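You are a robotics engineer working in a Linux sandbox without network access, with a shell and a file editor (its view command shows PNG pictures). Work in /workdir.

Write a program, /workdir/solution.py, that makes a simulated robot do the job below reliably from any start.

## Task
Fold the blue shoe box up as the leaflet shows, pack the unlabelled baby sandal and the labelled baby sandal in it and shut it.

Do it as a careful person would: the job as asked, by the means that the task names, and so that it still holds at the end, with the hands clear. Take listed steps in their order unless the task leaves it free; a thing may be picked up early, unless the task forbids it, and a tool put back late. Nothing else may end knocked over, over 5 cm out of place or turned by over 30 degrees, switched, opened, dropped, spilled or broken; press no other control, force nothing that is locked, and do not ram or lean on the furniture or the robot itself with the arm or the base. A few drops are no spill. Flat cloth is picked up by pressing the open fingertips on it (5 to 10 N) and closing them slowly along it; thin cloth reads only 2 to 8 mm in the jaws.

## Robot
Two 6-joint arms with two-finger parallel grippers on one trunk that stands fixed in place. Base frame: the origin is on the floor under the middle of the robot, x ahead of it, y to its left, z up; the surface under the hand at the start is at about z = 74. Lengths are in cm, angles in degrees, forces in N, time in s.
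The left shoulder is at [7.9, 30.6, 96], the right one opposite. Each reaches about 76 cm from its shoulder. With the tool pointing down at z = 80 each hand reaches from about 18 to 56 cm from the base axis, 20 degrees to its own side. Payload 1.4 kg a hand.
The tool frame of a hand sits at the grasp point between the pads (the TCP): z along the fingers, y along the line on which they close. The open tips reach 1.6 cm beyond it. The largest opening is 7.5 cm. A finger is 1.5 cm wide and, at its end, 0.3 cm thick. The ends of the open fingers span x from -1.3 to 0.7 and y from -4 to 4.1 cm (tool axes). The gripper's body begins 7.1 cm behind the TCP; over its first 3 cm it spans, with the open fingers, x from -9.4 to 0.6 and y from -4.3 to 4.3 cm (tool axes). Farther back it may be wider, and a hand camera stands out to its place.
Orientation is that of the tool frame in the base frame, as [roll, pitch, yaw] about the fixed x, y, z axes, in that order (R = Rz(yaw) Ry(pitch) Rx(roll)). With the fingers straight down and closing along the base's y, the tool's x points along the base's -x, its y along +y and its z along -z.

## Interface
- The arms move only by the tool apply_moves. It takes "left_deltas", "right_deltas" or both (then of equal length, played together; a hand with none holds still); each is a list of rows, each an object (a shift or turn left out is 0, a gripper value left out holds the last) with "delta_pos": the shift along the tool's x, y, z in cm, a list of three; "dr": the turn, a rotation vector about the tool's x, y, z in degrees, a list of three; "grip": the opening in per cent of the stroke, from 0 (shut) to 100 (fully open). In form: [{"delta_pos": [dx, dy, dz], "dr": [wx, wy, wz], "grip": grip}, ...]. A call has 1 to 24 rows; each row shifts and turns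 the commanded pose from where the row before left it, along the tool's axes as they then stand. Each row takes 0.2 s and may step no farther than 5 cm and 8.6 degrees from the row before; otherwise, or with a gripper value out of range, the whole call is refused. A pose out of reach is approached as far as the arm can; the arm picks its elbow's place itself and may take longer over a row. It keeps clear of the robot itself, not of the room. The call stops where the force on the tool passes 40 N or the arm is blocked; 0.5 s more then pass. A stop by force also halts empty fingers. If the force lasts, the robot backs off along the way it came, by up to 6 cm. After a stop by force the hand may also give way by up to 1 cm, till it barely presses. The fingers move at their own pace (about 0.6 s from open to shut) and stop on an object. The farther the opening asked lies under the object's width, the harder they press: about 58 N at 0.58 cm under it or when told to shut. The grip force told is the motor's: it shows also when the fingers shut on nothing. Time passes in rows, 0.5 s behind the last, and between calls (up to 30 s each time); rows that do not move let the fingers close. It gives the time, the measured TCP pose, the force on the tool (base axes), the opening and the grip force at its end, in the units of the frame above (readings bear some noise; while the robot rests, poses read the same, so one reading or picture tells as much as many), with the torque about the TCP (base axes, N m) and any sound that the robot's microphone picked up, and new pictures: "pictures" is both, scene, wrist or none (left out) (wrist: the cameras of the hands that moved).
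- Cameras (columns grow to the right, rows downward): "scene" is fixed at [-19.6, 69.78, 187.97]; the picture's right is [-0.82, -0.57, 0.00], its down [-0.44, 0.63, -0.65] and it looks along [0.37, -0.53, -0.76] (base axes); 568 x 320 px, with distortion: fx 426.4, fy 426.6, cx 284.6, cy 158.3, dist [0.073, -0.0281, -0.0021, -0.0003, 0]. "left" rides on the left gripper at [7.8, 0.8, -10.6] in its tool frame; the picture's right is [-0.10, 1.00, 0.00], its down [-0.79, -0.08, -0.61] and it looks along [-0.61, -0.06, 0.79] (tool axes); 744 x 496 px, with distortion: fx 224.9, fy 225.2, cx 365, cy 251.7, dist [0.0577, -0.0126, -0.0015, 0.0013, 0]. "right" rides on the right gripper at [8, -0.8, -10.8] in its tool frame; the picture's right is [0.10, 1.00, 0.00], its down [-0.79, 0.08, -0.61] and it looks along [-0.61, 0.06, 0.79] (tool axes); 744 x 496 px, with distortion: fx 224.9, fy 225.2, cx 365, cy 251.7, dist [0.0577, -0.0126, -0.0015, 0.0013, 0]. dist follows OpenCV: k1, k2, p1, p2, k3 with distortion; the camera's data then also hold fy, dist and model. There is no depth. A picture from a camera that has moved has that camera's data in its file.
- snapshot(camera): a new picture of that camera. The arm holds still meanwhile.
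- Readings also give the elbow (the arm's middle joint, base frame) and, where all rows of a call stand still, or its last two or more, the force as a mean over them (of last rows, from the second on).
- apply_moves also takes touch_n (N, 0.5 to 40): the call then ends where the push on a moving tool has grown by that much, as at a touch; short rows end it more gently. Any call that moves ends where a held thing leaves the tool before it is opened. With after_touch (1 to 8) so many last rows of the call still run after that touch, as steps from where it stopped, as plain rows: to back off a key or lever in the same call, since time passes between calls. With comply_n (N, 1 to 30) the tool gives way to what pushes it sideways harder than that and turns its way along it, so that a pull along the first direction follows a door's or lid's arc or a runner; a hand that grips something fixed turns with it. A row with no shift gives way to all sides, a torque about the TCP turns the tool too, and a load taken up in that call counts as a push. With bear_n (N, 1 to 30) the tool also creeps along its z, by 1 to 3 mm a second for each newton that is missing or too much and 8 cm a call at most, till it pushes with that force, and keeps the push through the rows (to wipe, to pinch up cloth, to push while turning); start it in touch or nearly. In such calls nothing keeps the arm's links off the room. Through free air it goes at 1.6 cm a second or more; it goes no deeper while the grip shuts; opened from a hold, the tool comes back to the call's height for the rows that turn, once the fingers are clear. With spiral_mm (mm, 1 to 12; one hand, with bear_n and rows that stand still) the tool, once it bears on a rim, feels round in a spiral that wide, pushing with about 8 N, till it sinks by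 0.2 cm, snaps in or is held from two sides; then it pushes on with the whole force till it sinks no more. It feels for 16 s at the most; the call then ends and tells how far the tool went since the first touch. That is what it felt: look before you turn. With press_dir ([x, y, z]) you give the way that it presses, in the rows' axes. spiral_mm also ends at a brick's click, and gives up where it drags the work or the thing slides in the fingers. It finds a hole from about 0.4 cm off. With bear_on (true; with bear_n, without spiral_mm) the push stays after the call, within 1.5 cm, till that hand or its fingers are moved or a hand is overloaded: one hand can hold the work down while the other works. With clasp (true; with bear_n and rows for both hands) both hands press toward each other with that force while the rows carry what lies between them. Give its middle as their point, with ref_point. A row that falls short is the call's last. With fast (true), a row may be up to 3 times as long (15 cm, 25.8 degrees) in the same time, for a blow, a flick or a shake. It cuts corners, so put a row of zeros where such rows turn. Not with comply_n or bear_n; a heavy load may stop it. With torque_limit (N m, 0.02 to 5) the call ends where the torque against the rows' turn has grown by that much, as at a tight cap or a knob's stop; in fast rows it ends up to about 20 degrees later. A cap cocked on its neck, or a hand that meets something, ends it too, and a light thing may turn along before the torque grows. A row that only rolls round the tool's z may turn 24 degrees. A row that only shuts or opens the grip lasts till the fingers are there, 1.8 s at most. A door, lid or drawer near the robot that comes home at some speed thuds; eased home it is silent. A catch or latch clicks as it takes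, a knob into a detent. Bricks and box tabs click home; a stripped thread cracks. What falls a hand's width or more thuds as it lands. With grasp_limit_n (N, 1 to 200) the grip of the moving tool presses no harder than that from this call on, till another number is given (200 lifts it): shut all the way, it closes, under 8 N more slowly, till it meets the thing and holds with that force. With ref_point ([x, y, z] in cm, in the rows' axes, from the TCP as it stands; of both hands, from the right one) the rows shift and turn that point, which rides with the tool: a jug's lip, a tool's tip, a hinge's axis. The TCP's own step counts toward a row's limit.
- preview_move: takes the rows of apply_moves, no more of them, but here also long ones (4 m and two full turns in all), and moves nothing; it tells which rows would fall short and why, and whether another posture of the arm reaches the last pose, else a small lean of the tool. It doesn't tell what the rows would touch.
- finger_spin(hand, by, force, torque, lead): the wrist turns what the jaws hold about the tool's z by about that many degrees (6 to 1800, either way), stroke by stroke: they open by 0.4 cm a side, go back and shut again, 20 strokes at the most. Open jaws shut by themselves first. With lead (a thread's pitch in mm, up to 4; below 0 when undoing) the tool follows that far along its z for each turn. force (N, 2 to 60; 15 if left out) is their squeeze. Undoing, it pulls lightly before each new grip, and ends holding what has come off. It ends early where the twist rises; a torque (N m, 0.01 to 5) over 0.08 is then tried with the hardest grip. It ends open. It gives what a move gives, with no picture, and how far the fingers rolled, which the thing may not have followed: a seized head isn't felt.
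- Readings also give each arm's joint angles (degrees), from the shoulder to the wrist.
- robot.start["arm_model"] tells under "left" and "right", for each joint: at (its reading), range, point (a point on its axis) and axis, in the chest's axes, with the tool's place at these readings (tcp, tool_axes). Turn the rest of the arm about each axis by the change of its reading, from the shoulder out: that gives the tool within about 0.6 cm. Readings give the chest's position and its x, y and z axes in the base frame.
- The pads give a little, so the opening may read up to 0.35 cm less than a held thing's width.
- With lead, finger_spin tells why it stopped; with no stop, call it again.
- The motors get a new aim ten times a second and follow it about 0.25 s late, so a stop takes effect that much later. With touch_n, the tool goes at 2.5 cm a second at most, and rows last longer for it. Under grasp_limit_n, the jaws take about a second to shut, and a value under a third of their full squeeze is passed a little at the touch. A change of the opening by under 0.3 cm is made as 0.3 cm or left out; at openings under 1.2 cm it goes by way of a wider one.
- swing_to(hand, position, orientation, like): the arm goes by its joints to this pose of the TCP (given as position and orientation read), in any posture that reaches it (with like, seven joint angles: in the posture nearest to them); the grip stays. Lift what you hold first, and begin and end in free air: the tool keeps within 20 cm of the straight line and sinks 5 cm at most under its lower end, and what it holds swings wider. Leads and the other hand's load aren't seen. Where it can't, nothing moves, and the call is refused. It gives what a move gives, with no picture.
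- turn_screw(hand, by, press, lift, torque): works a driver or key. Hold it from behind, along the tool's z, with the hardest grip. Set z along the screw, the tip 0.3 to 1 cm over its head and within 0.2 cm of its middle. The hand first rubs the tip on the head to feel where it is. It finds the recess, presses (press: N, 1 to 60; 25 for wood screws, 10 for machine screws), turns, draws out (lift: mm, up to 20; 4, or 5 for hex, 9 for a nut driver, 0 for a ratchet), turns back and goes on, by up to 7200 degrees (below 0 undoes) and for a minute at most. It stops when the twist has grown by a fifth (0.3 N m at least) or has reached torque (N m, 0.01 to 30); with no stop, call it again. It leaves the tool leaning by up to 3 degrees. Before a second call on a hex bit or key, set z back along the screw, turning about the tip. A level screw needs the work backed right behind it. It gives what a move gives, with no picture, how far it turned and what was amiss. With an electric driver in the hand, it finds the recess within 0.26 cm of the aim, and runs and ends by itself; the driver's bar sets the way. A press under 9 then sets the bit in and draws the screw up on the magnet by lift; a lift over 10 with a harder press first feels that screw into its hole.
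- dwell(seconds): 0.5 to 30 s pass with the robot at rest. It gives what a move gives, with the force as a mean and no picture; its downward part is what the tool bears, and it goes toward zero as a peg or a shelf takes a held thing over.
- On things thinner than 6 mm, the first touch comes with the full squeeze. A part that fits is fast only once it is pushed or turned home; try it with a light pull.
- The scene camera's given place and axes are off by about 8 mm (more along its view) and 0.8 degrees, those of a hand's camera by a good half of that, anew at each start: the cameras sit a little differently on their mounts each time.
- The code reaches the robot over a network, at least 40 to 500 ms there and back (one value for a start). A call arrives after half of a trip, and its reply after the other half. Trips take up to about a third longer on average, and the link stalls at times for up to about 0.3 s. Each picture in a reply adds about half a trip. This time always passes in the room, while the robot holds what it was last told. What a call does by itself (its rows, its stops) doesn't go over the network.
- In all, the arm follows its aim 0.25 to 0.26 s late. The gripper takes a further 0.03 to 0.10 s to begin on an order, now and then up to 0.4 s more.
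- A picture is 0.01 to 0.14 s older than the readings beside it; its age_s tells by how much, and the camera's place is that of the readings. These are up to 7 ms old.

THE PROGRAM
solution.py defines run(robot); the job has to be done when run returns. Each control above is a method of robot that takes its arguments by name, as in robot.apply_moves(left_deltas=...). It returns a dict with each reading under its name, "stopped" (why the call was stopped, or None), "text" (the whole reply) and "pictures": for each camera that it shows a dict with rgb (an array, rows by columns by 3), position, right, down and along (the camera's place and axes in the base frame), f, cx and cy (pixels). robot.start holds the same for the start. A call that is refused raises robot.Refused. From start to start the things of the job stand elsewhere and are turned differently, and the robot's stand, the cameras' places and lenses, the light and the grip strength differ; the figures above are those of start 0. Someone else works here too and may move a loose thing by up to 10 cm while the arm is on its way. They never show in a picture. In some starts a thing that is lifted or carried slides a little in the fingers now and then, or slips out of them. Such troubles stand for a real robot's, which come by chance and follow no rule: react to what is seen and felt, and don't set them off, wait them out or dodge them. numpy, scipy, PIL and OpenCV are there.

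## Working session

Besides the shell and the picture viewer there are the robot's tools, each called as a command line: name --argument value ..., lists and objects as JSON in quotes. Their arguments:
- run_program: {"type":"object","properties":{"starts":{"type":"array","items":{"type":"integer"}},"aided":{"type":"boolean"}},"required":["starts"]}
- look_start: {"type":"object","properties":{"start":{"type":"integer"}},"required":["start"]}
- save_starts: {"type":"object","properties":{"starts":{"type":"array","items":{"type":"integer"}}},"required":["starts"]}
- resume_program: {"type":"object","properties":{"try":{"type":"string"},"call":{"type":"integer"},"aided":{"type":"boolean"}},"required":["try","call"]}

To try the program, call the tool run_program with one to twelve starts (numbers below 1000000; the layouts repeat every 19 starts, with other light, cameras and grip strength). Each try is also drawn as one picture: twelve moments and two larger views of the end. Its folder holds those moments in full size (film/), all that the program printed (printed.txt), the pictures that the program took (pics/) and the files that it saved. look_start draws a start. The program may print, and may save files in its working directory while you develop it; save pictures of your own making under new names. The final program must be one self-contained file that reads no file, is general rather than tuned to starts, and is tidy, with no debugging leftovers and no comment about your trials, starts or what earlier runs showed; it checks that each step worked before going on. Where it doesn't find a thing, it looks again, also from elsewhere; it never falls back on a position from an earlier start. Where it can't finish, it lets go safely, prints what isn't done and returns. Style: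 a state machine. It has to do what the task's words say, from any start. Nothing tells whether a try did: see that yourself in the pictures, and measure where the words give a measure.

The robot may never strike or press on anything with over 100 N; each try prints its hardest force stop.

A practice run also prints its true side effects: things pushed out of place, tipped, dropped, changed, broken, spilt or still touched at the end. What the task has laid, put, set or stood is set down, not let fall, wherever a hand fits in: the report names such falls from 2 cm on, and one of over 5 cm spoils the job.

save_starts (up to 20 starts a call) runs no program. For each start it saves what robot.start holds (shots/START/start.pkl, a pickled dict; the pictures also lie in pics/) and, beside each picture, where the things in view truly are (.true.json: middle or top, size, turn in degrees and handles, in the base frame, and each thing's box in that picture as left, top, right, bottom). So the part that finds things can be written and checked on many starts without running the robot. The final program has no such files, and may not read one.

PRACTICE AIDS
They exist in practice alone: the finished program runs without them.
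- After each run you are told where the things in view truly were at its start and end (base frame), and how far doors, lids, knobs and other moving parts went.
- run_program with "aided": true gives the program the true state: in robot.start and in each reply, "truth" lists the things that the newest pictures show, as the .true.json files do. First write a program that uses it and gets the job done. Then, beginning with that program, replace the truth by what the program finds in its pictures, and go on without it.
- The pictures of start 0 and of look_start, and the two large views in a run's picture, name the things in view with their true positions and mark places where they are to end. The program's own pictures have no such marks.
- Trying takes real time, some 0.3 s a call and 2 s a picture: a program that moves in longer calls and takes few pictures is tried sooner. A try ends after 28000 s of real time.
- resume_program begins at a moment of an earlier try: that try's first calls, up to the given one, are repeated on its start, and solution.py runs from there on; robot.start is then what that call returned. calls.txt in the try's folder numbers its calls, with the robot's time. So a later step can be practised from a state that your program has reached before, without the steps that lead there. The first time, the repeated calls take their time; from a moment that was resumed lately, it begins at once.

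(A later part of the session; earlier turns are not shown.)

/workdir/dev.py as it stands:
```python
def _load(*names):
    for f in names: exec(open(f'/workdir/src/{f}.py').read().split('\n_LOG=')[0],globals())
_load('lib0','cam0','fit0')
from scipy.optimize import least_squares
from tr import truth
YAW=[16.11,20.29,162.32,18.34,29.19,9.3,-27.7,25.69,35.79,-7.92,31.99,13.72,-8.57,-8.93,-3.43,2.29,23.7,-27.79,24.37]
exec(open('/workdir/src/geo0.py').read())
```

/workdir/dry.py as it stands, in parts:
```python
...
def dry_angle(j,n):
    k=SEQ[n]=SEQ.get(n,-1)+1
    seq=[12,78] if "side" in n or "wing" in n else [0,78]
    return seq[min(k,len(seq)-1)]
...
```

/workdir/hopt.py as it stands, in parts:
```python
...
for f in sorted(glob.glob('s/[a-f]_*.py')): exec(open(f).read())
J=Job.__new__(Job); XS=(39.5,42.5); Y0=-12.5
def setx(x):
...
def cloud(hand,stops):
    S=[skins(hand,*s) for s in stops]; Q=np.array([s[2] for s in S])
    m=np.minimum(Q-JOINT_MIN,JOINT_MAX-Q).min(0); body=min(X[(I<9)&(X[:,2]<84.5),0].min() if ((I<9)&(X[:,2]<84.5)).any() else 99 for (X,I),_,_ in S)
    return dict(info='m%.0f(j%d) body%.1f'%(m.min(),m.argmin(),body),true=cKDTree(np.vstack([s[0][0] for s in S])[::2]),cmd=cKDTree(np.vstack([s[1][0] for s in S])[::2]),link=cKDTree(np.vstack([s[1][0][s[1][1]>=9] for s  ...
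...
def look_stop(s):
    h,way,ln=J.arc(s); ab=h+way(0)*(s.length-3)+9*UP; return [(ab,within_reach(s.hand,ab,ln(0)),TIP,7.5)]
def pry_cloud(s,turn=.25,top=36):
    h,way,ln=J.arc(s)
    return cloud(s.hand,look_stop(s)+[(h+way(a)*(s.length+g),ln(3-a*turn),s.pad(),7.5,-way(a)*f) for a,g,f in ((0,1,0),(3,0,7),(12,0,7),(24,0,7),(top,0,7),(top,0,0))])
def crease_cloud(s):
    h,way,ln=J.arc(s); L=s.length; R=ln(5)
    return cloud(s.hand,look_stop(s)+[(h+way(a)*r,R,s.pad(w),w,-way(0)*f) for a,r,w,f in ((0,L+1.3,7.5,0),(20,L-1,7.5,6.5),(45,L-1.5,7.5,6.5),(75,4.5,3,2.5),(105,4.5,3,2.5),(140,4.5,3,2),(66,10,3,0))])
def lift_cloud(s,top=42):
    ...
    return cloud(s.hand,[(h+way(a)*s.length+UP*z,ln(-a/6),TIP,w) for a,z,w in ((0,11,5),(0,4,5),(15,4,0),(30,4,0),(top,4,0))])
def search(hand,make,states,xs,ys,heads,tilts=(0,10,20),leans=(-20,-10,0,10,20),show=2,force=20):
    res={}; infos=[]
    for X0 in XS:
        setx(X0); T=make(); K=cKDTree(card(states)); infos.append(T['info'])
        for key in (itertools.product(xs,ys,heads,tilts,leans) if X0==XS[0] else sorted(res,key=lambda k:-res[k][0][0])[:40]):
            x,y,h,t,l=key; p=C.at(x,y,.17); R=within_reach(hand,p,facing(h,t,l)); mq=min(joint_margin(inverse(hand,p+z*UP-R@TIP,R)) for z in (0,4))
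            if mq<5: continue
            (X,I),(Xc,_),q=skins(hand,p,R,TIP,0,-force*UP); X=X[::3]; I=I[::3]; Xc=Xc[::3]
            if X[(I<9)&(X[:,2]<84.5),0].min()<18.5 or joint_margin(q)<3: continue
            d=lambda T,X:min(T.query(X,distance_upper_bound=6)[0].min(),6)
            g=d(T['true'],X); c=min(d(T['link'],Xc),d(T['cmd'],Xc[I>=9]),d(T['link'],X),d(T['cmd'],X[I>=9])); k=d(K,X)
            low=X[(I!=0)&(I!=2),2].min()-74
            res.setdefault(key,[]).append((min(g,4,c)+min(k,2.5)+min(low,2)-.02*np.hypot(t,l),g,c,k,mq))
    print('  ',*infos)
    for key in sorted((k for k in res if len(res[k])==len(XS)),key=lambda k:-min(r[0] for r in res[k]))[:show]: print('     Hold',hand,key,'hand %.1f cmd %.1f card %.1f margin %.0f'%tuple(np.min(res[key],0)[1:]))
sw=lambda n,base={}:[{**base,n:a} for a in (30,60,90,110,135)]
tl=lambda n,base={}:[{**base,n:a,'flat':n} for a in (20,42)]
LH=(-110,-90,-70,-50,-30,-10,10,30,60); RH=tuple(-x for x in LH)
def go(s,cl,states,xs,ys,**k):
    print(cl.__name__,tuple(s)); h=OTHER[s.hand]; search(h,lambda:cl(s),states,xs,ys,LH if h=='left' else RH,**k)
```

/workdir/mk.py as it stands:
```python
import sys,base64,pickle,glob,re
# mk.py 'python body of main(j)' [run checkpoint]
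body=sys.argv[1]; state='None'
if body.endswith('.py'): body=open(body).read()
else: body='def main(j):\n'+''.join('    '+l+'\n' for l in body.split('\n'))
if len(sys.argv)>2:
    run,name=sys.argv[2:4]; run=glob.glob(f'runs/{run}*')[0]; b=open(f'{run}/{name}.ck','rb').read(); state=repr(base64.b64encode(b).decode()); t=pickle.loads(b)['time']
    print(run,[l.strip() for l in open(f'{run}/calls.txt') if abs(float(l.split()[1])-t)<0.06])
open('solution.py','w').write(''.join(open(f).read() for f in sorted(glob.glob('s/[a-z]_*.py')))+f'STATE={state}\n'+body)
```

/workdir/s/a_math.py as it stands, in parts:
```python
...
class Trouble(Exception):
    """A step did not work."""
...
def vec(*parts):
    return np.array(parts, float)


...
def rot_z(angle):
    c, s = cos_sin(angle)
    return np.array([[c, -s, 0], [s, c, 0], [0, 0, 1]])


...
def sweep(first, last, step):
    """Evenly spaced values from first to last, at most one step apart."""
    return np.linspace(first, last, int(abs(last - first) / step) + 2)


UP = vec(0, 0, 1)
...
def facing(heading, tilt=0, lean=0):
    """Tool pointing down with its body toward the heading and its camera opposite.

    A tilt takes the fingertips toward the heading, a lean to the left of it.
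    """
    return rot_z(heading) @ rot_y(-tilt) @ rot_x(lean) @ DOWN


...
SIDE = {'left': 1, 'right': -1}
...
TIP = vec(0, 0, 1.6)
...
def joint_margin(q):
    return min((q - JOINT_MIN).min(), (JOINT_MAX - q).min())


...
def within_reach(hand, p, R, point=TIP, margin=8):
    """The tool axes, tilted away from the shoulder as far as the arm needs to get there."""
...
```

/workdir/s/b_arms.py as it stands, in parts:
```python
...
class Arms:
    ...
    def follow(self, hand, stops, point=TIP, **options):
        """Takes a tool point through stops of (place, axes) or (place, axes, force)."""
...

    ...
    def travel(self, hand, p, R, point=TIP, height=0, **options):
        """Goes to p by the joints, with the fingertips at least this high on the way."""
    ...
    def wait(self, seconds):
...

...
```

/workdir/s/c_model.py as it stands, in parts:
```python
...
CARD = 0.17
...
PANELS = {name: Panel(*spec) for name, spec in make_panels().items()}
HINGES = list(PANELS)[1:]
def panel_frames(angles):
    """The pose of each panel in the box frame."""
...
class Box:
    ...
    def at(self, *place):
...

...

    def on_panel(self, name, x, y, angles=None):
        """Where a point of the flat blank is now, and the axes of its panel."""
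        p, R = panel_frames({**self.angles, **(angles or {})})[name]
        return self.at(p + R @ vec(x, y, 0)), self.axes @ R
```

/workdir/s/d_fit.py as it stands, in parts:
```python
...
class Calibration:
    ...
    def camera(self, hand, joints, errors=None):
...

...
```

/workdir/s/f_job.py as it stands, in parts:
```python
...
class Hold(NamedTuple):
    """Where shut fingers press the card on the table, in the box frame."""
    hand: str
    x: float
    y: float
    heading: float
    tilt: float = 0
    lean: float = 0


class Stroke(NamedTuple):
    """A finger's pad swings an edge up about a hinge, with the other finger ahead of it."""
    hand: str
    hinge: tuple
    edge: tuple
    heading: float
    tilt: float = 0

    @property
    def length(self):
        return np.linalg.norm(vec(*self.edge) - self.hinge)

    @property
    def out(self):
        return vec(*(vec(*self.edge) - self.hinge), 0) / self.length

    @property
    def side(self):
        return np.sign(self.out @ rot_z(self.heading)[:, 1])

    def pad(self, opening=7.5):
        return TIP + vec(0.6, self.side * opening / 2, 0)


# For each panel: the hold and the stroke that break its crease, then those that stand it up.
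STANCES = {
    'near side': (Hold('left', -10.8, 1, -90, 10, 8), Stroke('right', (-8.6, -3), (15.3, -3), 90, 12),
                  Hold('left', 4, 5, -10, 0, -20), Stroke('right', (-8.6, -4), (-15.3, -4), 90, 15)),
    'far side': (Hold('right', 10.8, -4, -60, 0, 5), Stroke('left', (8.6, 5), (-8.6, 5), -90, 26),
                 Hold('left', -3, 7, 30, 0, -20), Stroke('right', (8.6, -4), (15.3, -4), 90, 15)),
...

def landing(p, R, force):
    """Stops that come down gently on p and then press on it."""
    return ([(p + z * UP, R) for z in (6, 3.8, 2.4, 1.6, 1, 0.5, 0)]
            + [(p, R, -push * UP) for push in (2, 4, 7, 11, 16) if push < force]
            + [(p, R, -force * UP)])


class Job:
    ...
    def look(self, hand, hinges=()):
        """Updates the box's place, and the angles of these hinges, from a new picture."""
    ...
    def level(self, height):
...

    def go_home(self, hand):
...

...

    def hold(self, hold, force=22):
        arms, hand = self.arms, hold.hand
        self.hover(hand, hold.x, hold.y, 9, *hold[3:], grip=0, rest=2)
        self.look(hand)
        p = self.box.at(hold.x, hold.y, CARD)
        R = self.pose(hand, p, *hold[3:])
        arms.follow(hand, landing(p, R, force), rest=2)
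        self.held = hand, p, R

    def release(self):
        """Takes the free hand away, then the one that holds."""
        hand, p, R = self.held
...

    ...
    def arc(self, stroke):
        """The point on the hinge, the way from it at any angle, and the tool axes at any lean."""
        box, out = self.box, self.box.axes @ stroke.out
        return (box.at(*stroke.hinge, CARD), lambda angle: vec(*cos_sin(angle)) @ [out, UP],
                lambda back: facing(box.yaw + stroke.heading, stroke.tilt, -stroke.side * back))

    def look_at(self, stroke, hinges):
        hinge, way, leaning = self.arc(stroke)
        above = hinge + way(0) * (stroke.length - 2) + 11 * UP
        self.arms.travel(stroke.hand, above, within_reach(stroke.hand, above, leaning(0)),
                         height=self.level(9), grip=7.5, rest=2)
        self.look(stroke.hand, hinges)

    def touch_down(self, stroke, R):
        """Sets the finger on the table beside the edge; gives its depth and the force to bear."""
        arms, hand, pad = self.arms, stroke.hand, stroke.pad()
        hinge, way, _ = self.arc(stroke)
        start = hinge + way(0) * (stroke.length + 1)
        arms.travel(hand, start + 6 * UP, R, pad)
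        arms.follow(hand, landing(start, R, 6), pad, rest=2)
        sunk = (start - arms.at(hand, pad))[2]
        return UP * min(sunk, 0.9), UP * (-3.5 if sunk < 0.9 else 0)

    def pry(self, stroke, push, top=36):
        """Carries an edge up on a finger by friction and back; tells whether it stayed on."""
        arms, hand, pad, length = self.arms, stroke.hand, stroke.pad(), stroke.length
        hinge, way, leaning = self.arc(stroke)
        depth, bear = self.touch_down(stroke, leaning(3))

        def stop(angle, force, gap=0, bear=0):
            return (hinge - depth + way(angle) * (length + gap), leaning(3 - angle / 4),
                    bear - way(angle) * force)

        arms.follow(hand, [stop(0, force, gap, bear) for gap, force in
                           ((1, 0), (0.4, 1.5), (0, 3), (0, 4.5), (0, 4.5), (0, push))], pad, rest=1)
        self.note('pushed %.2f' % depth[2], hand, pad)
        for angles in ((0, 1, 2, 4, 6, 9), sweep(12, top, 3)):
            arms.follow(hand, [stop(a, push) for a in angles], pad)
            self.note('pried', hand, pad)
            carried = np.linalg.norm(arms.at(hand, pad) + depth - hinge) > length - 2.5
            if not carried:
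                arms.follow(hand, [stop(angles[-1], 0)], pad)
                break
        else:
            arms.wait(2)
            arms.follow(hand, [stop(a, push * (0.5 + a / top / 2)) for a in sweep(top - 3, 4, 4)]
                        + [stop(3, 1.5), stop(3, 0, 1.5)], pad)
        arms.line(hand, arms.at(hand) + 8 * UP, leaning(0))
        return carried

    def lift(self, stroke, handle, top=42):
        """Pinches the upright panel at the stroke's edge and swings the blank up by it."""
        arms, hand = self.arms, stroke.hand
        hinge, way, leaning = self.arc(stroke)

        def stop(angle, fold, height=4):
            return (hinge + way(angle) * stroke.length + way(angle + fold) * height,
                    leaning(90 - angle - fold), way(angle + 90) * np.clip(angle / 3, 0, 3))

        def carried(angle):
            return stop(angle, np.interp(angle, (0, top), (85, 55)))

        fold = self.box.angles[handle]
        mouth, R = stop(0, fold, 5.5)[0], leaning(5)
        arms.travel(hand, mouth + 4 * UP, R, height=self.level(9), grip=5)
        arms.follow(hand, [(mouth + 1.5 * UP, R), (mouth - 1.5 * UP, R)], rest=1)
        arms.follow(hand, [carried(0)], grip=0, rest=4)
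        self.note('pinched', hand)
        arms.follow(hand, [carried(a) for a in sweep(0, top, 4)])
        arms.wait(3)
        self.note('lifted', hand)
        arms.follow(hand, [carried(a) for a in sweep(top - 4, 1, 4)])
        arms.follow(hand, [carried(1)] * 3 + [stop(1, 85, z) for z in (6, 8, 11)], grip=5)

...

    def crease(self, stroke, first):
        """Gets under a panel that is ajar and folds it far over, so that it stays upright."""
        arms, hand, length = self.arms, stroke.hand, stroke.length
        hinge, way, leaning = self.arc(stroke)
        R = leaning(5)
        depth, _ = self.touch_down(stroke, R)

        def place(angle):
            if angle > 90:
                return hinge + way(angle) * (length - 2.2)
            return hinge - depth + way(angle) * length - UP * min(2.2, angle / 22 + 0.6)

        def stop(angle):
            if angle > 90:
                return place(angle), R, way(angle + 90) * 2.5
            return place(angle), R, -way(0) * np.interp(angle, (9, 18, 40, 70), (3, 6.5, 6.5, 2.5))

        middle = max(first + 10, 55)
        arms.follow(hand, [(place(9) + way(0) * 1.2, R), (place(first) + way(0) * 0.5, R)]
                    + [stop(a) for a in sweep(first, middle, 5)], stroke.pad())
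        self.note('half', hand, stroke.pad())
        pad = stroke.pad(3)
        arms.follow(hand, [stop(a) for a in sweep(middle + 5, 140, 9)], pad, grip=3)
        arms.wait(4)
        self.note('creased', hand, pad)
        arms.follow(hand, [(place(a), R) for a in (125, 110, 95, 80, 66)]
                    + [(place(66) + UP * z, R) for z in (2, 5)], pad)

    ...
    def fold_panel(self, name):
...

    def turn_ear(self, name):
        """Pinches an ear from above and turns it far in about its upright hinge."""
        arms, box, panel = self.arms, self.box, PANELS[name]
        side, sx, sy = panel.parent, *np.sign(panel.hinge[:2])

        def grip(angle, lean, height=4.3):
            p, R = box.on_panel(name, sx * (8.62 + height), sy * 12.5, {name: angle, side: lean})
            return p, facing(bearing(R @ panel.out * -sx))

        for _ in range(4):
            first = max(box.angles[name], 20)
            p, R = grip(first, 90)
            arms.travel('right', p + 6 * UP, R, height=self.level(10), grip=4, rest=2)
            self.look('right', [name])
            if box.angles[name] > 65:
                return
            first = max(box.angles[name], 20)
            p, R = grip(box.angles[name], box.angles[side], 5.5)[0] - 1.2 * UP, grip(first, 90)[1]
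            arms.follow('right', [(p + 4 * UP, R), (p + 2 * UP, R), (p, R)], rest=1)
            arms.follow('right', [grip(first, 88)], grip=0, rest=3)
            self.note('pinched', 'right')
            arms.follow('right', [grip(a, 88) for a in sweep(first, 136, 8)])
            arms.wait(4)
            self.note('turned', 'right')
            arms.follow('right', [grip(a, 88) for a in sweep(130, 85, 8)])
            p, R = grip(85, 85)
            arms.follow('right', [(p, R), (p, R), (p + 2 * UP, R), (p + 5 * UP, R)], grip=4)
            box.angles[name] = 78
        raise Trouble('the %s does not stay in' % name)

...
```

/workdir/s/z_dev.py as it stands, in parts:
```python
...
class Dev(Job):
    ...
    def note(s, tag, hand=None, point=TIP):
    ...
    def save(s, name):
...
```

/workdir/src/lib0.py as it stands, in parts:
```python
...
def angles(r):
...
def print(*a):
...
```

```bash
cd /workdir && python3 - <<'EOF'
s=open('s/f_job.py').read()
s=s.replace('''    """A finger's pad swings an edge up about a hinge, with the other finger ahead of it."""''','''    """A finger swings an edge up about a hinge.

    Heading across the panel, it uses its pad; heading out, the face toward the camera.
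    """''')
s=s.replace('''    tilt: float = 0

    @property
    def length''','''    tilt: float = 0
    lean: float = 0

    @property
    def length''')
s=s.replace("return np.sign(self.out @ rot_z(self.heading)[:, 1])","return round(self.out @ rot_z(self.heading)[:, 1])")
s=s.replace('''        return TIP + vec(0.6, self.side * opening / 2, 0)
''','''        return TIP + vec(0.6, self.side * opening / 2, 0)

    def axes(self, back):
        """Tool axes in the box frame, with the top leaning this far back from the hinge."""
        if self.side:
            return facing(self.heading, self.tilt, self.lean - self.side * back)
        return facing(self.heading, self.tilt - back, self.lean)
''')
s=s.replace("lambda back: facing(box.yaw + stroke.heading, stroke.tilt, -stroke.side * back))","lambda back: box.axes @ stroke.axes(back))")
s=s.replace("arms.travel(hand, start + 6 * UP, R, pad)","arms.travel(hand, start + 6 * UP, R, pad, grip=7.5 * abs(stroke.side))")
s=s.replace("self.touch_down(stroke, leaning(3))","self.touch_down(stroke, leaning(0))").replace("leaning(3 - angle / 4)","leaning(-angle / 4)")
open('s/f_job.py','w').write(s)
s=open('hopt.py').read()
s=s.replace("ln(3-a*turn),s.pad(),7.5,","ln(-a*turn),s.pad(),0,").replace("(s.length-3)+9*UP","(s.length-2)+10*UP")
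open('hopt.py','w').write(s)
EOF
cat > h2.py <<'EOF'
from hopt import *
if sys.argv[1]=='a':
  for st,t,l in ((-4,18,15),(-5,20,18),(-3,20,18)): go(Stroke('right',(-8.6,st),(15.3,st),0,t,l),pry_cloud,tl('near side'),(-10.8,),(st+5,),leans=(-10,0,10))
else:
  S={'near side':90,'far side':90,**{n:88 for n in HINGES if 'ear' in n.split()},'front wall':90,'wall top':90,'inner wall':90}
  for st,t,l in ((27,18,-15),(28,20,-18)): go(Stroke('left',(-8.23,st),(14.2,st),0,t,l),pry_cloud,tl('near wing',S),(-10.4,),(st-5,),leans=(-10,0,10))
  go(Stroke('left',(-8.23,28),(-14.2,28),-90,15),crease_cloud,sw('near wing',S),(2,4),(19,21))
  go(Stroke('left',(8.23,28.5),(14.2,28.5),-90,15),crease_cloud,sw('far wing',{**S,'near wing':72}),(-3,),(18,20))
EOF
sed -i 's/for z in (0,4))/for z in (0,6))/' hopt.py; export OMP_NUM_THREADS=1; (python3 h2.py a > /tmp/a.txt & python3 h2.py b > /tmp/b.txt; wait); cat /tmp/a.txt /tmp/b.txt
```

```text
pry_cloud ('right', (-8.6, -4), (15.3, -4), 0, 18, 15)
   m45(j2) body40.2 m29(j2) body43.2
     Hold left (-10.8, 1, -110, 20, 10) hand 3.4 cmd 1.8 card 2.8 margin 56
     Hold left (-10.8, 1, -90, 20, 10) hand 3.3 cmd 1.8 card 3.4 margin 58
pry_cloud ('right', (-8.6, -5), (15.3, -5), 0, 20, 18)
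   m50(j2) body39.7 m35(j2) body42.7
     Hold left (-10.8, 0, 30, 0, -10) hand 3.1 cmd 3.1 card 1.3 margin 32
     Hold left (-10.8, 0, -90, 20, 10) hand 3.6 cmd 2.2 card 3.4 margin 57
pry_cloud ('right', (-8.6, -3), (15.3, -3), 0, 20, 18)
   m48(j2) body39.7 m34(j2) body42.7
     Hold left (-10.8, 2, -90, 20, 10) hand 3.6 cmd 2.2 card 3.4 margin 59
     Hold left (-10.8, 2, 30, 0, -10) hand 3.1 cmd 3.1 card 1.3 margin 33
pry_cloud ('left', (-8.23, 27), (14.2, 27), 0, 18, -15)
   m48(j2) body39.1 m33(j2) body42.1
     Hold right (-10.4, 22, -30, 0, 10) hand 2.5 cmd 2.5 card 1.5 margin 34
     Hold right (-10.4, 22, 50, 20, 10) hand 1.6 cmd 1.6 card 2.4 margin 56
pry_cloud ('left', (-8.23, 28), (14.2, 28), 0, 20, -18)
   m53(j2) body38.6 m40(j2) body41.6
     Hold right (-10.4, 23, 50, 20, 10) hand 2.4 cmd 2.4 card 2.5 margin 55
     Hold right (-10.4, 23, -30, 0, 10) hand 3.0 cmd 3.0 card 1.5 margin 33
crease_cloud ('left', (-8.23, 28), (-14.2, 28), -90, 15, 0)
   m31(j2) body20.8 m37(j2) body23.8
     Hold right (4, 21, 10, 0, 20) hand 3.1 cmd 4.0 card 3.0 margin 8
     Hold right (4, 19, 50, 20, 20) hand 3.7 cmd 4.5 card 1.8 margin 5
crease_cloud ('left', (8.23, 28.5), (14.2, 28.5), -90, 15, 0)
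   m17(j3) body39.7 m6(j3) body42.7
     Hold right (-3, 18, -30, 20, 20) hand 3.2 cmd 3.5 card 2.2 margin 45
     Hold right (-3, 18, 110, 20, -20) hand 3.0 cmd 3.8 card 2.2 margin 62
```

```bash
cd /workdir && sed -i 's/((0,1,0),(3,0,7),(12,0,7),(24,0,7),(top,0,7),(top,0,0))/((0,1,0),(3,0,5),(12,0,5),(24,0,5),(top,0,4),(top,0,0))/; s/turn=.25,top=36/turn=.2,top=35/' hopt.py; cat > h2.py <<'EOF'
from hopt import *
tl=lambda n,base={}:[{**base,n:a,'flat':n} for a in (20,35)]
if sys.argv[1]=='a':
  for st,t,l in ((-4,18,15),(-4,19,19)): go(Stroke('right',(-8.6,st),(15.3,st),0,t,l),pry_cloud,tl('near side'),(-10.8,),(st+5,),leans=(-10,0,10),show=3)
else:
  S={'near side':90,'far side':90,**{n:88 for n in HINGES if 'ear' in n.split()},'front wall':90,'wall top':90,'inner wall':90}
  for st,t,l in ((27,18,-15),(27,19,-19)): go(Stroke('left',(-8.23,st),(14.2,st),0,t,l),pry_cloud,tl('near wing',S),(-10.4,),(st-5,),leans=(-10,0,10),show=3)
EOF
export OMP_NUM_THREADS=1; (python3 h2.py a > /tmp/a.txt & python3 h2.py b > /tmp/b.txt; wait); cat /tmp/a.txt /tmp/b.txt
```

```text
pry_cloud ('right', (-8.6, -4), (15.3, -4), 0, 18, 15)
   m45(j2) body40.2 m29(j2) body43.2
     Hold left (-10.8, 1, -110, 0, 10) hand 4.5 cmd 2.6 card 3.9 margin 31
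     Hold left (-10.8, 1, -110, 20, 10) hand 3.7 cmd 2.8 card 3.7 margin 56
     Hold left (-10.8, 1, 30, 0, -10) hand 2.9 cmd 2.6 card 2.2 margin 32
pry_cloud ('right', (-8.6, -4), (15.3, -4), 0, 19, 19)
   m47(j2) body40.0 m32(j2) body43.0
     Hold left (-10.8, 1, -110, 20, 10) hand 4.3 cmd 3.6 card 3.7 margin 56
     Hold left (-10.8, 1, 30, 0, -10) hand 3.5 cmd 3.3 card 2.2 margin 32
     Hold left (-10.8, 1, -90, 20, 10) hand 4.2 cmd 3.0 card 4.1 margin 58
pry_cloud ('left', (-8.23, 27), (14.2, 27), 0, 18, -15)
   m48(j2) body39.1 m33(j2) body42.1
     Hold right (-10.4, 22, -30, 0, 10) hand 2.5 cmd 2.5 card 2.3 margin 34
     Hold right (-10.4, 22, 50, 20, 10) hand 1.7 cmd 1.7 card 2.8 margin 56
     Hold right (-10.4, 22, 110, 0, -10) hand 2.9 cmd 1.0 card 3.6 margin 35
pry_cloud ('left', (-8.23, 27), (14.2, 27), 0, 19, -19)
   m51(j2) body38.9 m37(j2) body41.9
     Hold right (-10.4, 22, -30, 0, 10) hand 3.2 cmd 3.2 card 2.3 margin 34
     Hold right (-10.4, 22, 50, 20, 10) hand 2.6 cmd 2.6 card 2.8 margin 56
     Hold right (-10.4, 22, -10, 0, 10) hand 2.3 cmd 2.3 card 1.9 margin 40
```

```bash
cd /workdir && python3 - <<'EOF'
s=open('s/c_model.py').read()
a=s.index("    def on_panel")
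s=s[:a]+'''    def on_panel(self, name, x, y, angles=None, flat='base'):
        """Where a point of the blank is, and the axes of its panel, while one panel lies flat."""
        frames = panel_frames({**self.angles, **(angles or {})})
        (p, R), (p0, R0) = frames[name], frames[flat]
        return self.at(R0.T @ (p + R @ vec(x, y, 0) - p0) + UP * CARD / 2), self.axes @ R0.T @ R
'''
open('s/c_model.py','w').write(s)

s=open('s/f_job.py').read()
a=s.index("# For each panel: the hold"); b=s.index("def landing")
s=s[:a]+'''class Pinch(NamedTuple):
    """Where the jaws take an upright panel from above; x and y are those on the flat blank."""
    hand: str
    panel: str
    x: float
    y: float
    heading: float
    tilt: float = 0


# For each panel: the hold and the lift that break its crease, then those that stand it up.
STANCES = {
    'near side': (Hold('left', -10.8, 1, -100, 18, 10),
                  Stroke('right', (-8.6, -4), (15.3, -4), 0, 19, 18),
                  Hold('left', 4, 4, -15, 8, -20),
                  Stroke('right', (-8.6, -4), (-15.3, -4), 90, 15)),
    'far side': (Hold('right', 10.8, -4, -60, 0, 5),
                 Pinch('left', 'near side', -12.6, 5, -90, 26),
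                 Hold('left', -3, 7, 30, 0, -20),
                 Stroke('right', (8.6, -4), (15.3, -4), 90, 15)),
    'near wing': (Hold('right', -10.4, 22, 50, 20, 10),
                  Stroke('left', (-8.2, 27), (14.2, 27), 0, 19, -18),
                  Hold('right', 4, 21, 15, 8, 20),
                  Stroke('left', (-8.2, 28), (-14.2, 28), -90, 15)),
    'far wing': (Hold('left', 10.4, 30, 60, 0, -5),
                 Pinch('right', 'near wing', -11.8, 25, 90, 29),
                 Hold('right', -3, 18, 110, 20, -20),
                 Stroke('left', (8.2, 28), (14.2, 28), -90, 15))}
EARS = (Pinch('right', 'near front ear', -12.9, -12.5, -90),
        Pinch('right', 'far front ear', 12.9, -12.5, 90),
        Pinch('right', 'far back ear', 12.9, 12.5, -90, 10),
        Pinch('right', 'near back ear', -12.9, 12.5, 90))


'''+s[b:]
a=s.index("    def lift(self"); b=s.index("    def crease(self")
s=s[:a]+'''    def grasp(self, pinch, angles, flat='base'):
        """Place and axes of the tool on the pinched panel at these hinge angles."""
        box, name = self.box, pinch.panel
        upright = {name: 0, PANELS[name].parent: 90} if 'ear' in name.split() else {name: 90}
        held = box.on_panel(name, 0, 0, upright)[1].T @ box.axes @ facing(*pinch[4:])
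        p, R = box.on_panel(name, pinch.x, pinch.y, angles, flat)
        return p, R @ held

    def swing_by(self, pinch, states, flat='base', back=0):
        """Pinches a panel, takes the hinges through the states and back to one of them."""
        arms, hand = self.arms, pinch.hand
        poses = [self.grasp(pinch, state, flat) for state in states]
        R = poses[0][1]
        above = poses[0][0] + 8 * UP
        arms.travel(hand, above, within_reach(hand, above, R), height=self.level(10), grip=5, rest=2)
        self.look(hand, [pinch.panel])
        poses = [self.grasp(pinch, state, flat) for state in states]
        p = self.grasp(pinch, {})[0]
        arms.follow(hand, [(p + z * UP, within_reach(hand, p + z * UP, R, margin=3))
                           for z in (6, 4, 2, 0)], rest=1)
        arms.follow(hand, poses[:1], grip=0, rest=3)
        self.note('pinched', hand)
        arms.follow(hand, poses)
        arms.wait(4)
        self.note('swung', hand)
        arms.follow(hand, poses[back:][::-1])
        p, R = poses[back]
        arms.follow(hand, [(p + z * UP, within_reach(hand, p + z * UP, R, margin=3))
                           for z in (0, 0, 0, 2, 4, 7)], grip=4)

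    def break_crease(self, name, hold, lift):
        """Holds a panel down and lifts the rest of the blank, so that the panel stays ajar."""
        for attempt in range(6):
            self.hold(hold)
            if isinstance(lift, Pinch):
                self.swing_by(lift, [{name: a, lift.panel: 85 - a * 0.66} for a in sweep(0, 44, 4)],
                              flat=name)
                carried = True
            else:
                self.look_at(lift, [])
                carried = self.pry(lift, 5 + attempt % 3)
            self.release()
            self.note('broken')
            if carried:
                return
        raise Trouble('the %s cannot be lifted off the table' % name)

'''+s[b:]
a=s.index("    def turn_ear")
s=s[:a]+'''    def turn_ear(self, pinch):
        """Turns an ear far in about its upright hinge, so that it stays in."""
        name, side = pinch.panel, PANELS[pinch.panel].parent
        for _ in range(4):
            turns = sweep(max(self.box.angles[name], 15), 138, 6)
            self.swing_by(pinch, [{name: a, side: np.interp(a, (15, 50), (88 + pinch.tilt, 88))}
                                  for a in turns], back=abs(turns - 84).argmin())
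            self.look(pinch.hand, [name])
            if self.box.angles[name] > 65:
                return
        raise Trouble('the %s does not stay in' % name)

    def fold_ears(self):
        self.hold(Hold('left', 0, 27, -15, 10, -20), 12)
        for pinch in EARS:
            self.turn_ear(pinch)
        self.release()
'''
s=s.replace("leaning(-angle / 4)","leaning(-angle / 5)").replace("def pry(self, stroke, push, top=36)","def pry(self, stroke, push, top=37)")
s=s.replace("return place(angle), R, way(angle + 90) * 2.5","return place(angle), R, way(angle + 90) * 3.5")
s=s.replace("(3, 6.5, 6.5, 2.5))","(3, 6.5, 6.5, 3.5))")
s=s.replace("height=self.level(9), grip=7.5, rest=2)\n        self.look(stroke.hand, hinges)","height=self.level(9), grip=7.5 * abs(stroke.side), rest=2)\n        self.look(stroke.hand, hinges)")
open('s/f_job.py','w').write(s)
s=open('dry.py').read()
s=s.replace('''seq=[12,78] if "side" in n''','''seq=[12,76] if "side" in n''')
open('dry.py','w').write(s)
EOF
cat > m1.py <<'EOF'
def main(j):
    for h in SIDE: j.go_home(h)
    for n in ('near side', 'far side'): j.fold_panel(n)
    j.fold_ears(); j.save('ears')
    for n in ('near wing', 'far wing'): j.fold_panel(n)
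EOF
python3 mk.py m1.py 028 placed; python3 dry.py 15 2 | cut -c1-200| head -30
```

```text
runs/028_start15 ['30 62.4 s apply_moves']
swing_by:926 < turn_ear:1010 < fold_ears:1020 | command 1.6 ('q5', 'cam')
swing_by:930 < turn_ear:1010 < fold_ears:1020 | command 1.9 ('phi', 'cam')
swing_by:930 < turn_ear:1010 < fold_ears:1020 | hands 0.8 ('plate', 'cam', 4)
swing_by:932 < turn_ear:1010 < fold_ears:1020 | command 2.9 ('phi', 'cam')
swing_by:932 < turn_ear:1010 < fold_ears:1020 | hands 1.1 ('plate', 'cam', 0)
swing_by:934 < turn_ear:1010 < fold_ears:1020 | hands 1.1 ('plate', 'cam', 0)
hold:811 < break_crease:945 < fold_panel:1000 | command body 17.4
crease:977 < stand_up:992 < fold_panel:1002 | command 2.3 ('f1up', 'fore')
crease:981 < stand_up:992 < fold_panel:1002 | command 1.5 ('f1up', 'q5')
swing_by:930 < break_crease:947 < fold_panel:1000 | card 0.6 ('right', 'cam')
swing_by:932 < break_crease:947 < fold_panel:1000 | card 0.6 ('right', 'cam')
swing_by:934 < break_crease:947 < fold_panel:1000 | command 2.0 ('fore', 'plate')
swing_by:934 < break_crease:947 < fold_panel:1000 | card 0.6 ('right', 'cam')
swing_by:937 < break_crease:947 < fold_panel:1000 | command 2.0 ('fore', 'plate')
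swing_by:937 < break_crease:947 < fold_panel:1000 | card 0.6 ('right', 'cam')
swing_by:939 < break_crease:947 < fold_panel:1000 | card 0.6 ('right', 'cam')
dry ok 140 calls 394 s
```

```bash
cd /workdir && python3 - <<'EOF'
s=open('hopt.py').read()
s=s.replace("or joint_margin(q)<3: continue","or joint_margin(q)<3 or Xc[(I<9)&(Xc[:,2]<85.5),0].min()<18.7: continue").replace("XS=(39.5,42.5)","XS=(39,40)").replace("force=20","force=22")
s=s.replace("(75,4.5,3,2.5),(105,4.5,3,2.5),(140,4.5,3,2)","(75,4.5,3,3.5),(105,4.5,3,3.5),(140,4.5,3,3)")
s+='''
def pinch_cloud(a):
    pin,states,flat,base=a; C.angles.update(base); P=[J.grasp(pin,s,flat) for s in states]; p,R=P[0]
    return cloud(pin.hand,[(p+8*UP,within_reach(pin.hand,p+8*UP,R),TIP,5),(p,R,TIP,5)]+[(p,R,TIP,0) for p,R in P])
'''
open('hopt.py','w').write(s)
EOF
cat > h2.py <<'EOF'
from hopt import *
tl=lambda n,base={}:[{**base,n:a,'flat':n} for a in (20,35)]
S={'near side':90,'far side':90,**{n:88 for n in HINGES if 'ear' in n.split()},'front wall':90,'wall top':90,'inner wall':90}
if sys.argv[1]=='a':
  go(Stroke('left',(-8.23,27),(14.2,27),0,19,-18),pry_cloud,tl('near wing',S),(-10.4,),(22,),leans=(-20,-10,0,10),show=3)
  for t,y in ((26,26),(24,25.5),(22,25)):
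    print(t,y); search('left',lambda:pinch_cloud((Pinch('right','near wing',-11.8,y,90,t),[{'far wing':a,'near wing':85-.66*a} for a in (0,15,30,44)],'far wing',S)),[{**S,'near wing':60,'far wing':a,'flat':'far wing'} for a in (20,44)],(10.4,),(30,),LH)
else:
  go(Stroke('left',(-8.23,28),(-14.2,28),-90,15),crease_cloud,sw('near wing',S),(4,),(18,20),show=3)
  go(Stroke('left',(-8.23,29),(-14.2,29),-90,20),crease_cloud,sw('near wing',S),(2,4),(18,20),show=3)
EOF
export OMP_NUM_THREADS=1; (python3 h2.py a > /tmp/a.txt & python3 h2.py b > /tmp/b.txt; wait); cat /tmp/a.txt /tmp/b.txt
```

```text
pry_cloud ('left', (-8.23, 27), (14.2, 27), 0, 19, -18)
   m53(j2) body38.3 m48(j2) body39.3
     Hold right (-10.4, 22, 110, 0, 0) hand 0.4 cmd 0.2 card 3.5 margin 22
     Hold right (-10.4, 22, 90, 0, 0) hand 0.1 cmd 0.1 card 3.8 margin 20
     Hold right (-10.4, 22, 70, 0, 0) hand 0.1 cmd 0.0 card 2.9 margin 18
26 26
   m6(j2) body24.9 m-12(j2) body25.9
     Hold left (10.4, 30, -50, 20, -20) hand 2.1 cmd 1.9 card 3.0 margin 25
     Hold left (10.4, 30, 60, 0, -10) hand 2.1 cmd 1.2 card 2.4 margin 44
24 25.5
   m-1(j2) body24.8 m-12(j2) body25.8
     Hold left (10.4, 30, -50, 20, -20) hand 1.9 cmd 1.9 card 3.0 margin 25
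     Hold left (10.4, 30, 60, 0, -10) hand 2.2 cmd 1.2 card 2.4 margin 44
22 25
   m-12(j2) body24.8 m-12(j2) body25.8
     Hold left (10.4, 30, -50, 20, -20) hand 1.9 cmd 1.9 card 3.0 margin 25
     Hold left (10.4, 30, 60, 0, -10) hand 2.0 cmd 1.3 card 2.4 margin 44
crease_cloud ('left', (-8.23, 28), (-14.2, 28), -90, 15, 0)
   m30(j2) body20.3 m32(j2) body21.3
     Hold right (4, 18, 50, 0, 20) hand 4.0 cmd 4.2 card 2.7 margin 8
     Hold right (4, 18, 50, 10, 20) hand 4.2 cmd 4.6 card 2.6 margin 7
     Hold right (4, 20, 10, 0, 20) hand 3.8 cmd 4.6 card 3.4 margin 9
crease_cloud ('left', (-8.23, 29), (-14.2, 29), -90, 20, 0)
   m26(j2) body20.3 m28(j2) body21.3
     Hold right (2, 18, 10, 0, 10) hand 4.1 cmd 4.1 card 3.6 margin 7
     Hold right (4, 18, 30, 0, 10) hand 4.5 cmd 4.4 card 2.6 margin 6
     Hold right (4, 18, 50, 0, 20) hand 5.2 cmd 5.9 card 2.7 margin 8
```

```bash
cd /workdir && cat > h2.py <<'EOF'
from hopt import *
tl=lambda n,base={}:[{**base,n:a,'flat':n} for a in (20,35)]
S={'near side':90,'far side':90,**{n:88 for n in HINGES if 'ear' in n.split()},'front wall':90,'wall top':90,'inner wall':90}
if sys.argv[1]=='a':
  go(Stroke('left',(-8.23,29),(14.2,29),0,19,-18),pry_cloud,tl('near wing',S),(-10.4,),(24,),leans=(-10,0,10),show=3)
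  go(Stroke('right',(-8.6,-4),(15.3,-4),0,19,18),pry_cloud,tl('near side'),(-10.8,),(1,),leans=(-10,0,10),show=3)
  go(Stroke('right',(-8.6,-4),(-15.3,-4),90,15),crease_cloud,sw('near side'),(3,),(3,5),show=3)
else:
  for t,y in ((15,28),(25,28)):
    print(t,y); search('right',lambda:pinch_cloud((Pinch('left','near wing',-11.8,y,-90,t),[{'far wing':a,'near wing':85-.66*a} for a in (0,15,30,44)],'far wing',S)),[{**S,'near wing':60,'far wing':a,'flat':'far wing'} for a in (20,44)],(10.4,),(20.5,),RH,show=3,force=18)
EOF
export OMP_NUM_THREADS=1; (python3 h2.py a > /tmp/a.txt & python3 h2.py b > /tmp/b.txt; wait); cat /tmp/a.txt /tmp/b.txt
```

```text
pry_cloud ('left', (-8.23, 29), (14.2, 29), 0, 19, -18)
   m53(j3) body38.3 m50(j2) body39.3
     Hold right (-10.4, 24, 110, 0, 0) hand 0.5 cmd 0.2 card 3.7 margin 17
     Hold right (-10.4, 24, 70, 0, 0) hand 0.1 cmd 0.1 card 2.9 margin 5
     Hold right (-10.4, 24, 90, 0, 0) hand 0.1 cmd 0.0 card 3.8 margin 11
pry_cloud ('right', (-8.6, -4), (15.3, -4), 0, 19, 18)
   m49(j2) body39.5 m45(j2) body40.5
     Hold left (-10.8, 1, -90, 20, 10) hand 4.1 cmd 2.8 card 4.1 margin 60
     Hold left (-10.8, 1, -70, 20, 0) hand 2.5 cmd 1.8 card 3.5 margin 54
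     Hold left (-10.8, 1, -90, 0, 10) hand 3.5 cmd 1.5 card 4.1 margin 25
crease_cloud ('right', (-8.6, -4), (-15.3, -4), 90, 15, 0)
   m26(j2) body19.2 m28(j2) body20.2
     Hold left (3, 5, -10, 0, -20) hand 3.6 cmd 5.2 card 3.5 margin 9
     Hold left (3, 5, -30, 0, -20) hand 3.5 cmd 4.7 card 3.3 margin 9
     Hold left (3, 5, -30, 10, -20) hand 3.2 cmd 4.1 card 2.8 margin 18
15 28
   m21(j3) body24.9 m20(j3) body25.9
     Hold right (10.4, 20.5, 10, 10, 20) hand 6.0 cmd 6.0 card 0.2 margin 9
     Hold right (10.4, 20.5, 70, 10, 20) hand 5.4 cmd 5.4 card 0.1 margin 9
     Hold right (10.4, 20.5, 90, 20, 10) hand 4.3 cmd 4.3 card 0.1 margin 7
25 28
   m25(j3) body24.9 m24(j3) body25.9
     Hold right (10.4, 20.5, 50, 0, 10) hand 4.6 cmd 4.6 card 0.1 margin 7
     Hold right (10.4, 20.5, 10, 10, 20) hand 6.0 cmd 6.0 card 0.2 margin 9
     Hold right (10.4, 20.5, 70, 10, 20) hand 6.0 cmd 6.0 card 0.1 margin 9
```

```bash
cd /workdir && cat > h2.py <<'EOF'
from hopt import *
def cl(s,push,tl,top):
    h,way,ln=J.arc(s)
    return cloud(s.hand,look_stop(s)+[(h+way(a)*(s.length+g),ln(-min(a,tl)),s.pad(),0,-way(a)*f) for a,g,f in ((0,1,0),(3,0,push),(12,0,push),(24,0,push),(top,0,push),(top,0,0))])
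if sys.argv[1]=='a':
  for x,l in ((-4,0),(-4,-10),(4,0)):
    print(x,l); s=Stroke('left',(x,32.98),(x,38.9),90,10,l); search('right',lambda:cl(s,8.5,15,38),sw('flap'),(-x*1.2,),(24,26),RH,show=2)
else:
  S={'near side':75,'far side':78,**{n:78 for n in HINGES if 'ear' in n.split()}}
  s=Stroke('right',(0,-9.05),(0,-22.8),-90,15); search('left',lambda:cl(s,6.5,22,40),sw('front wall',S)[:2],(0,-2),(2,4),LH,show=3)
EOF
export OMP_NUM_THREADS=1; (python3 h2.py a > /tmp/a.txt & python3 h2.py b > /tmp/b.txt; wait); cat /tmp/a.txt /tmp/b.txt
```

```text
-4 0
   m11(j5) body30.5 m12(j5) body31.5
     Hold right (4.8, 24, 70, 20, 20) hand 4.4 cmd 3.8 card 3.5 margin 9
     Hold right (4.8, 24, 50, 20, 20) hand 3.8 cmd 3.7 card 3.3 margin 8
-4 -10
   m14(j5) body28.9 m15(j5) body29.9
     Hold right (4.8, 24, 30, 0, 10) hand 4.9 cmd 5.0 card 3.3 margin 6
     Hold right (4.8, 24, 70, 10, 20) hand 5.8 cmd 5.7 card 3.2 margin 5
4 0
   m15(j5) body38.5 m15(j5) body39.5
     Hold right (-4.8, 24, 90, 20, -20) hand 4.2 cmd 5.3 card 2.3 margin 61
     Hold right (-4.8, 24, 110, 20, -20) hand 3.6 cmd 4.1 card 2.9 margin 66
   m17(j5) body34.5 m18(j5) body35.5
     Hold left (-2, 2, -10, 10, -20) hand 3.5 cmd 3.4 card 1.8 margin 46
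     Hold left (0, 2, -10, 10, -20) hand 3.9 cmd 4.4 card 1.2 margin 39
     Hold left (-2, 2, -10, 0, -20) hand 4.0 cmd 3.7 card 1.4 margin 27
```

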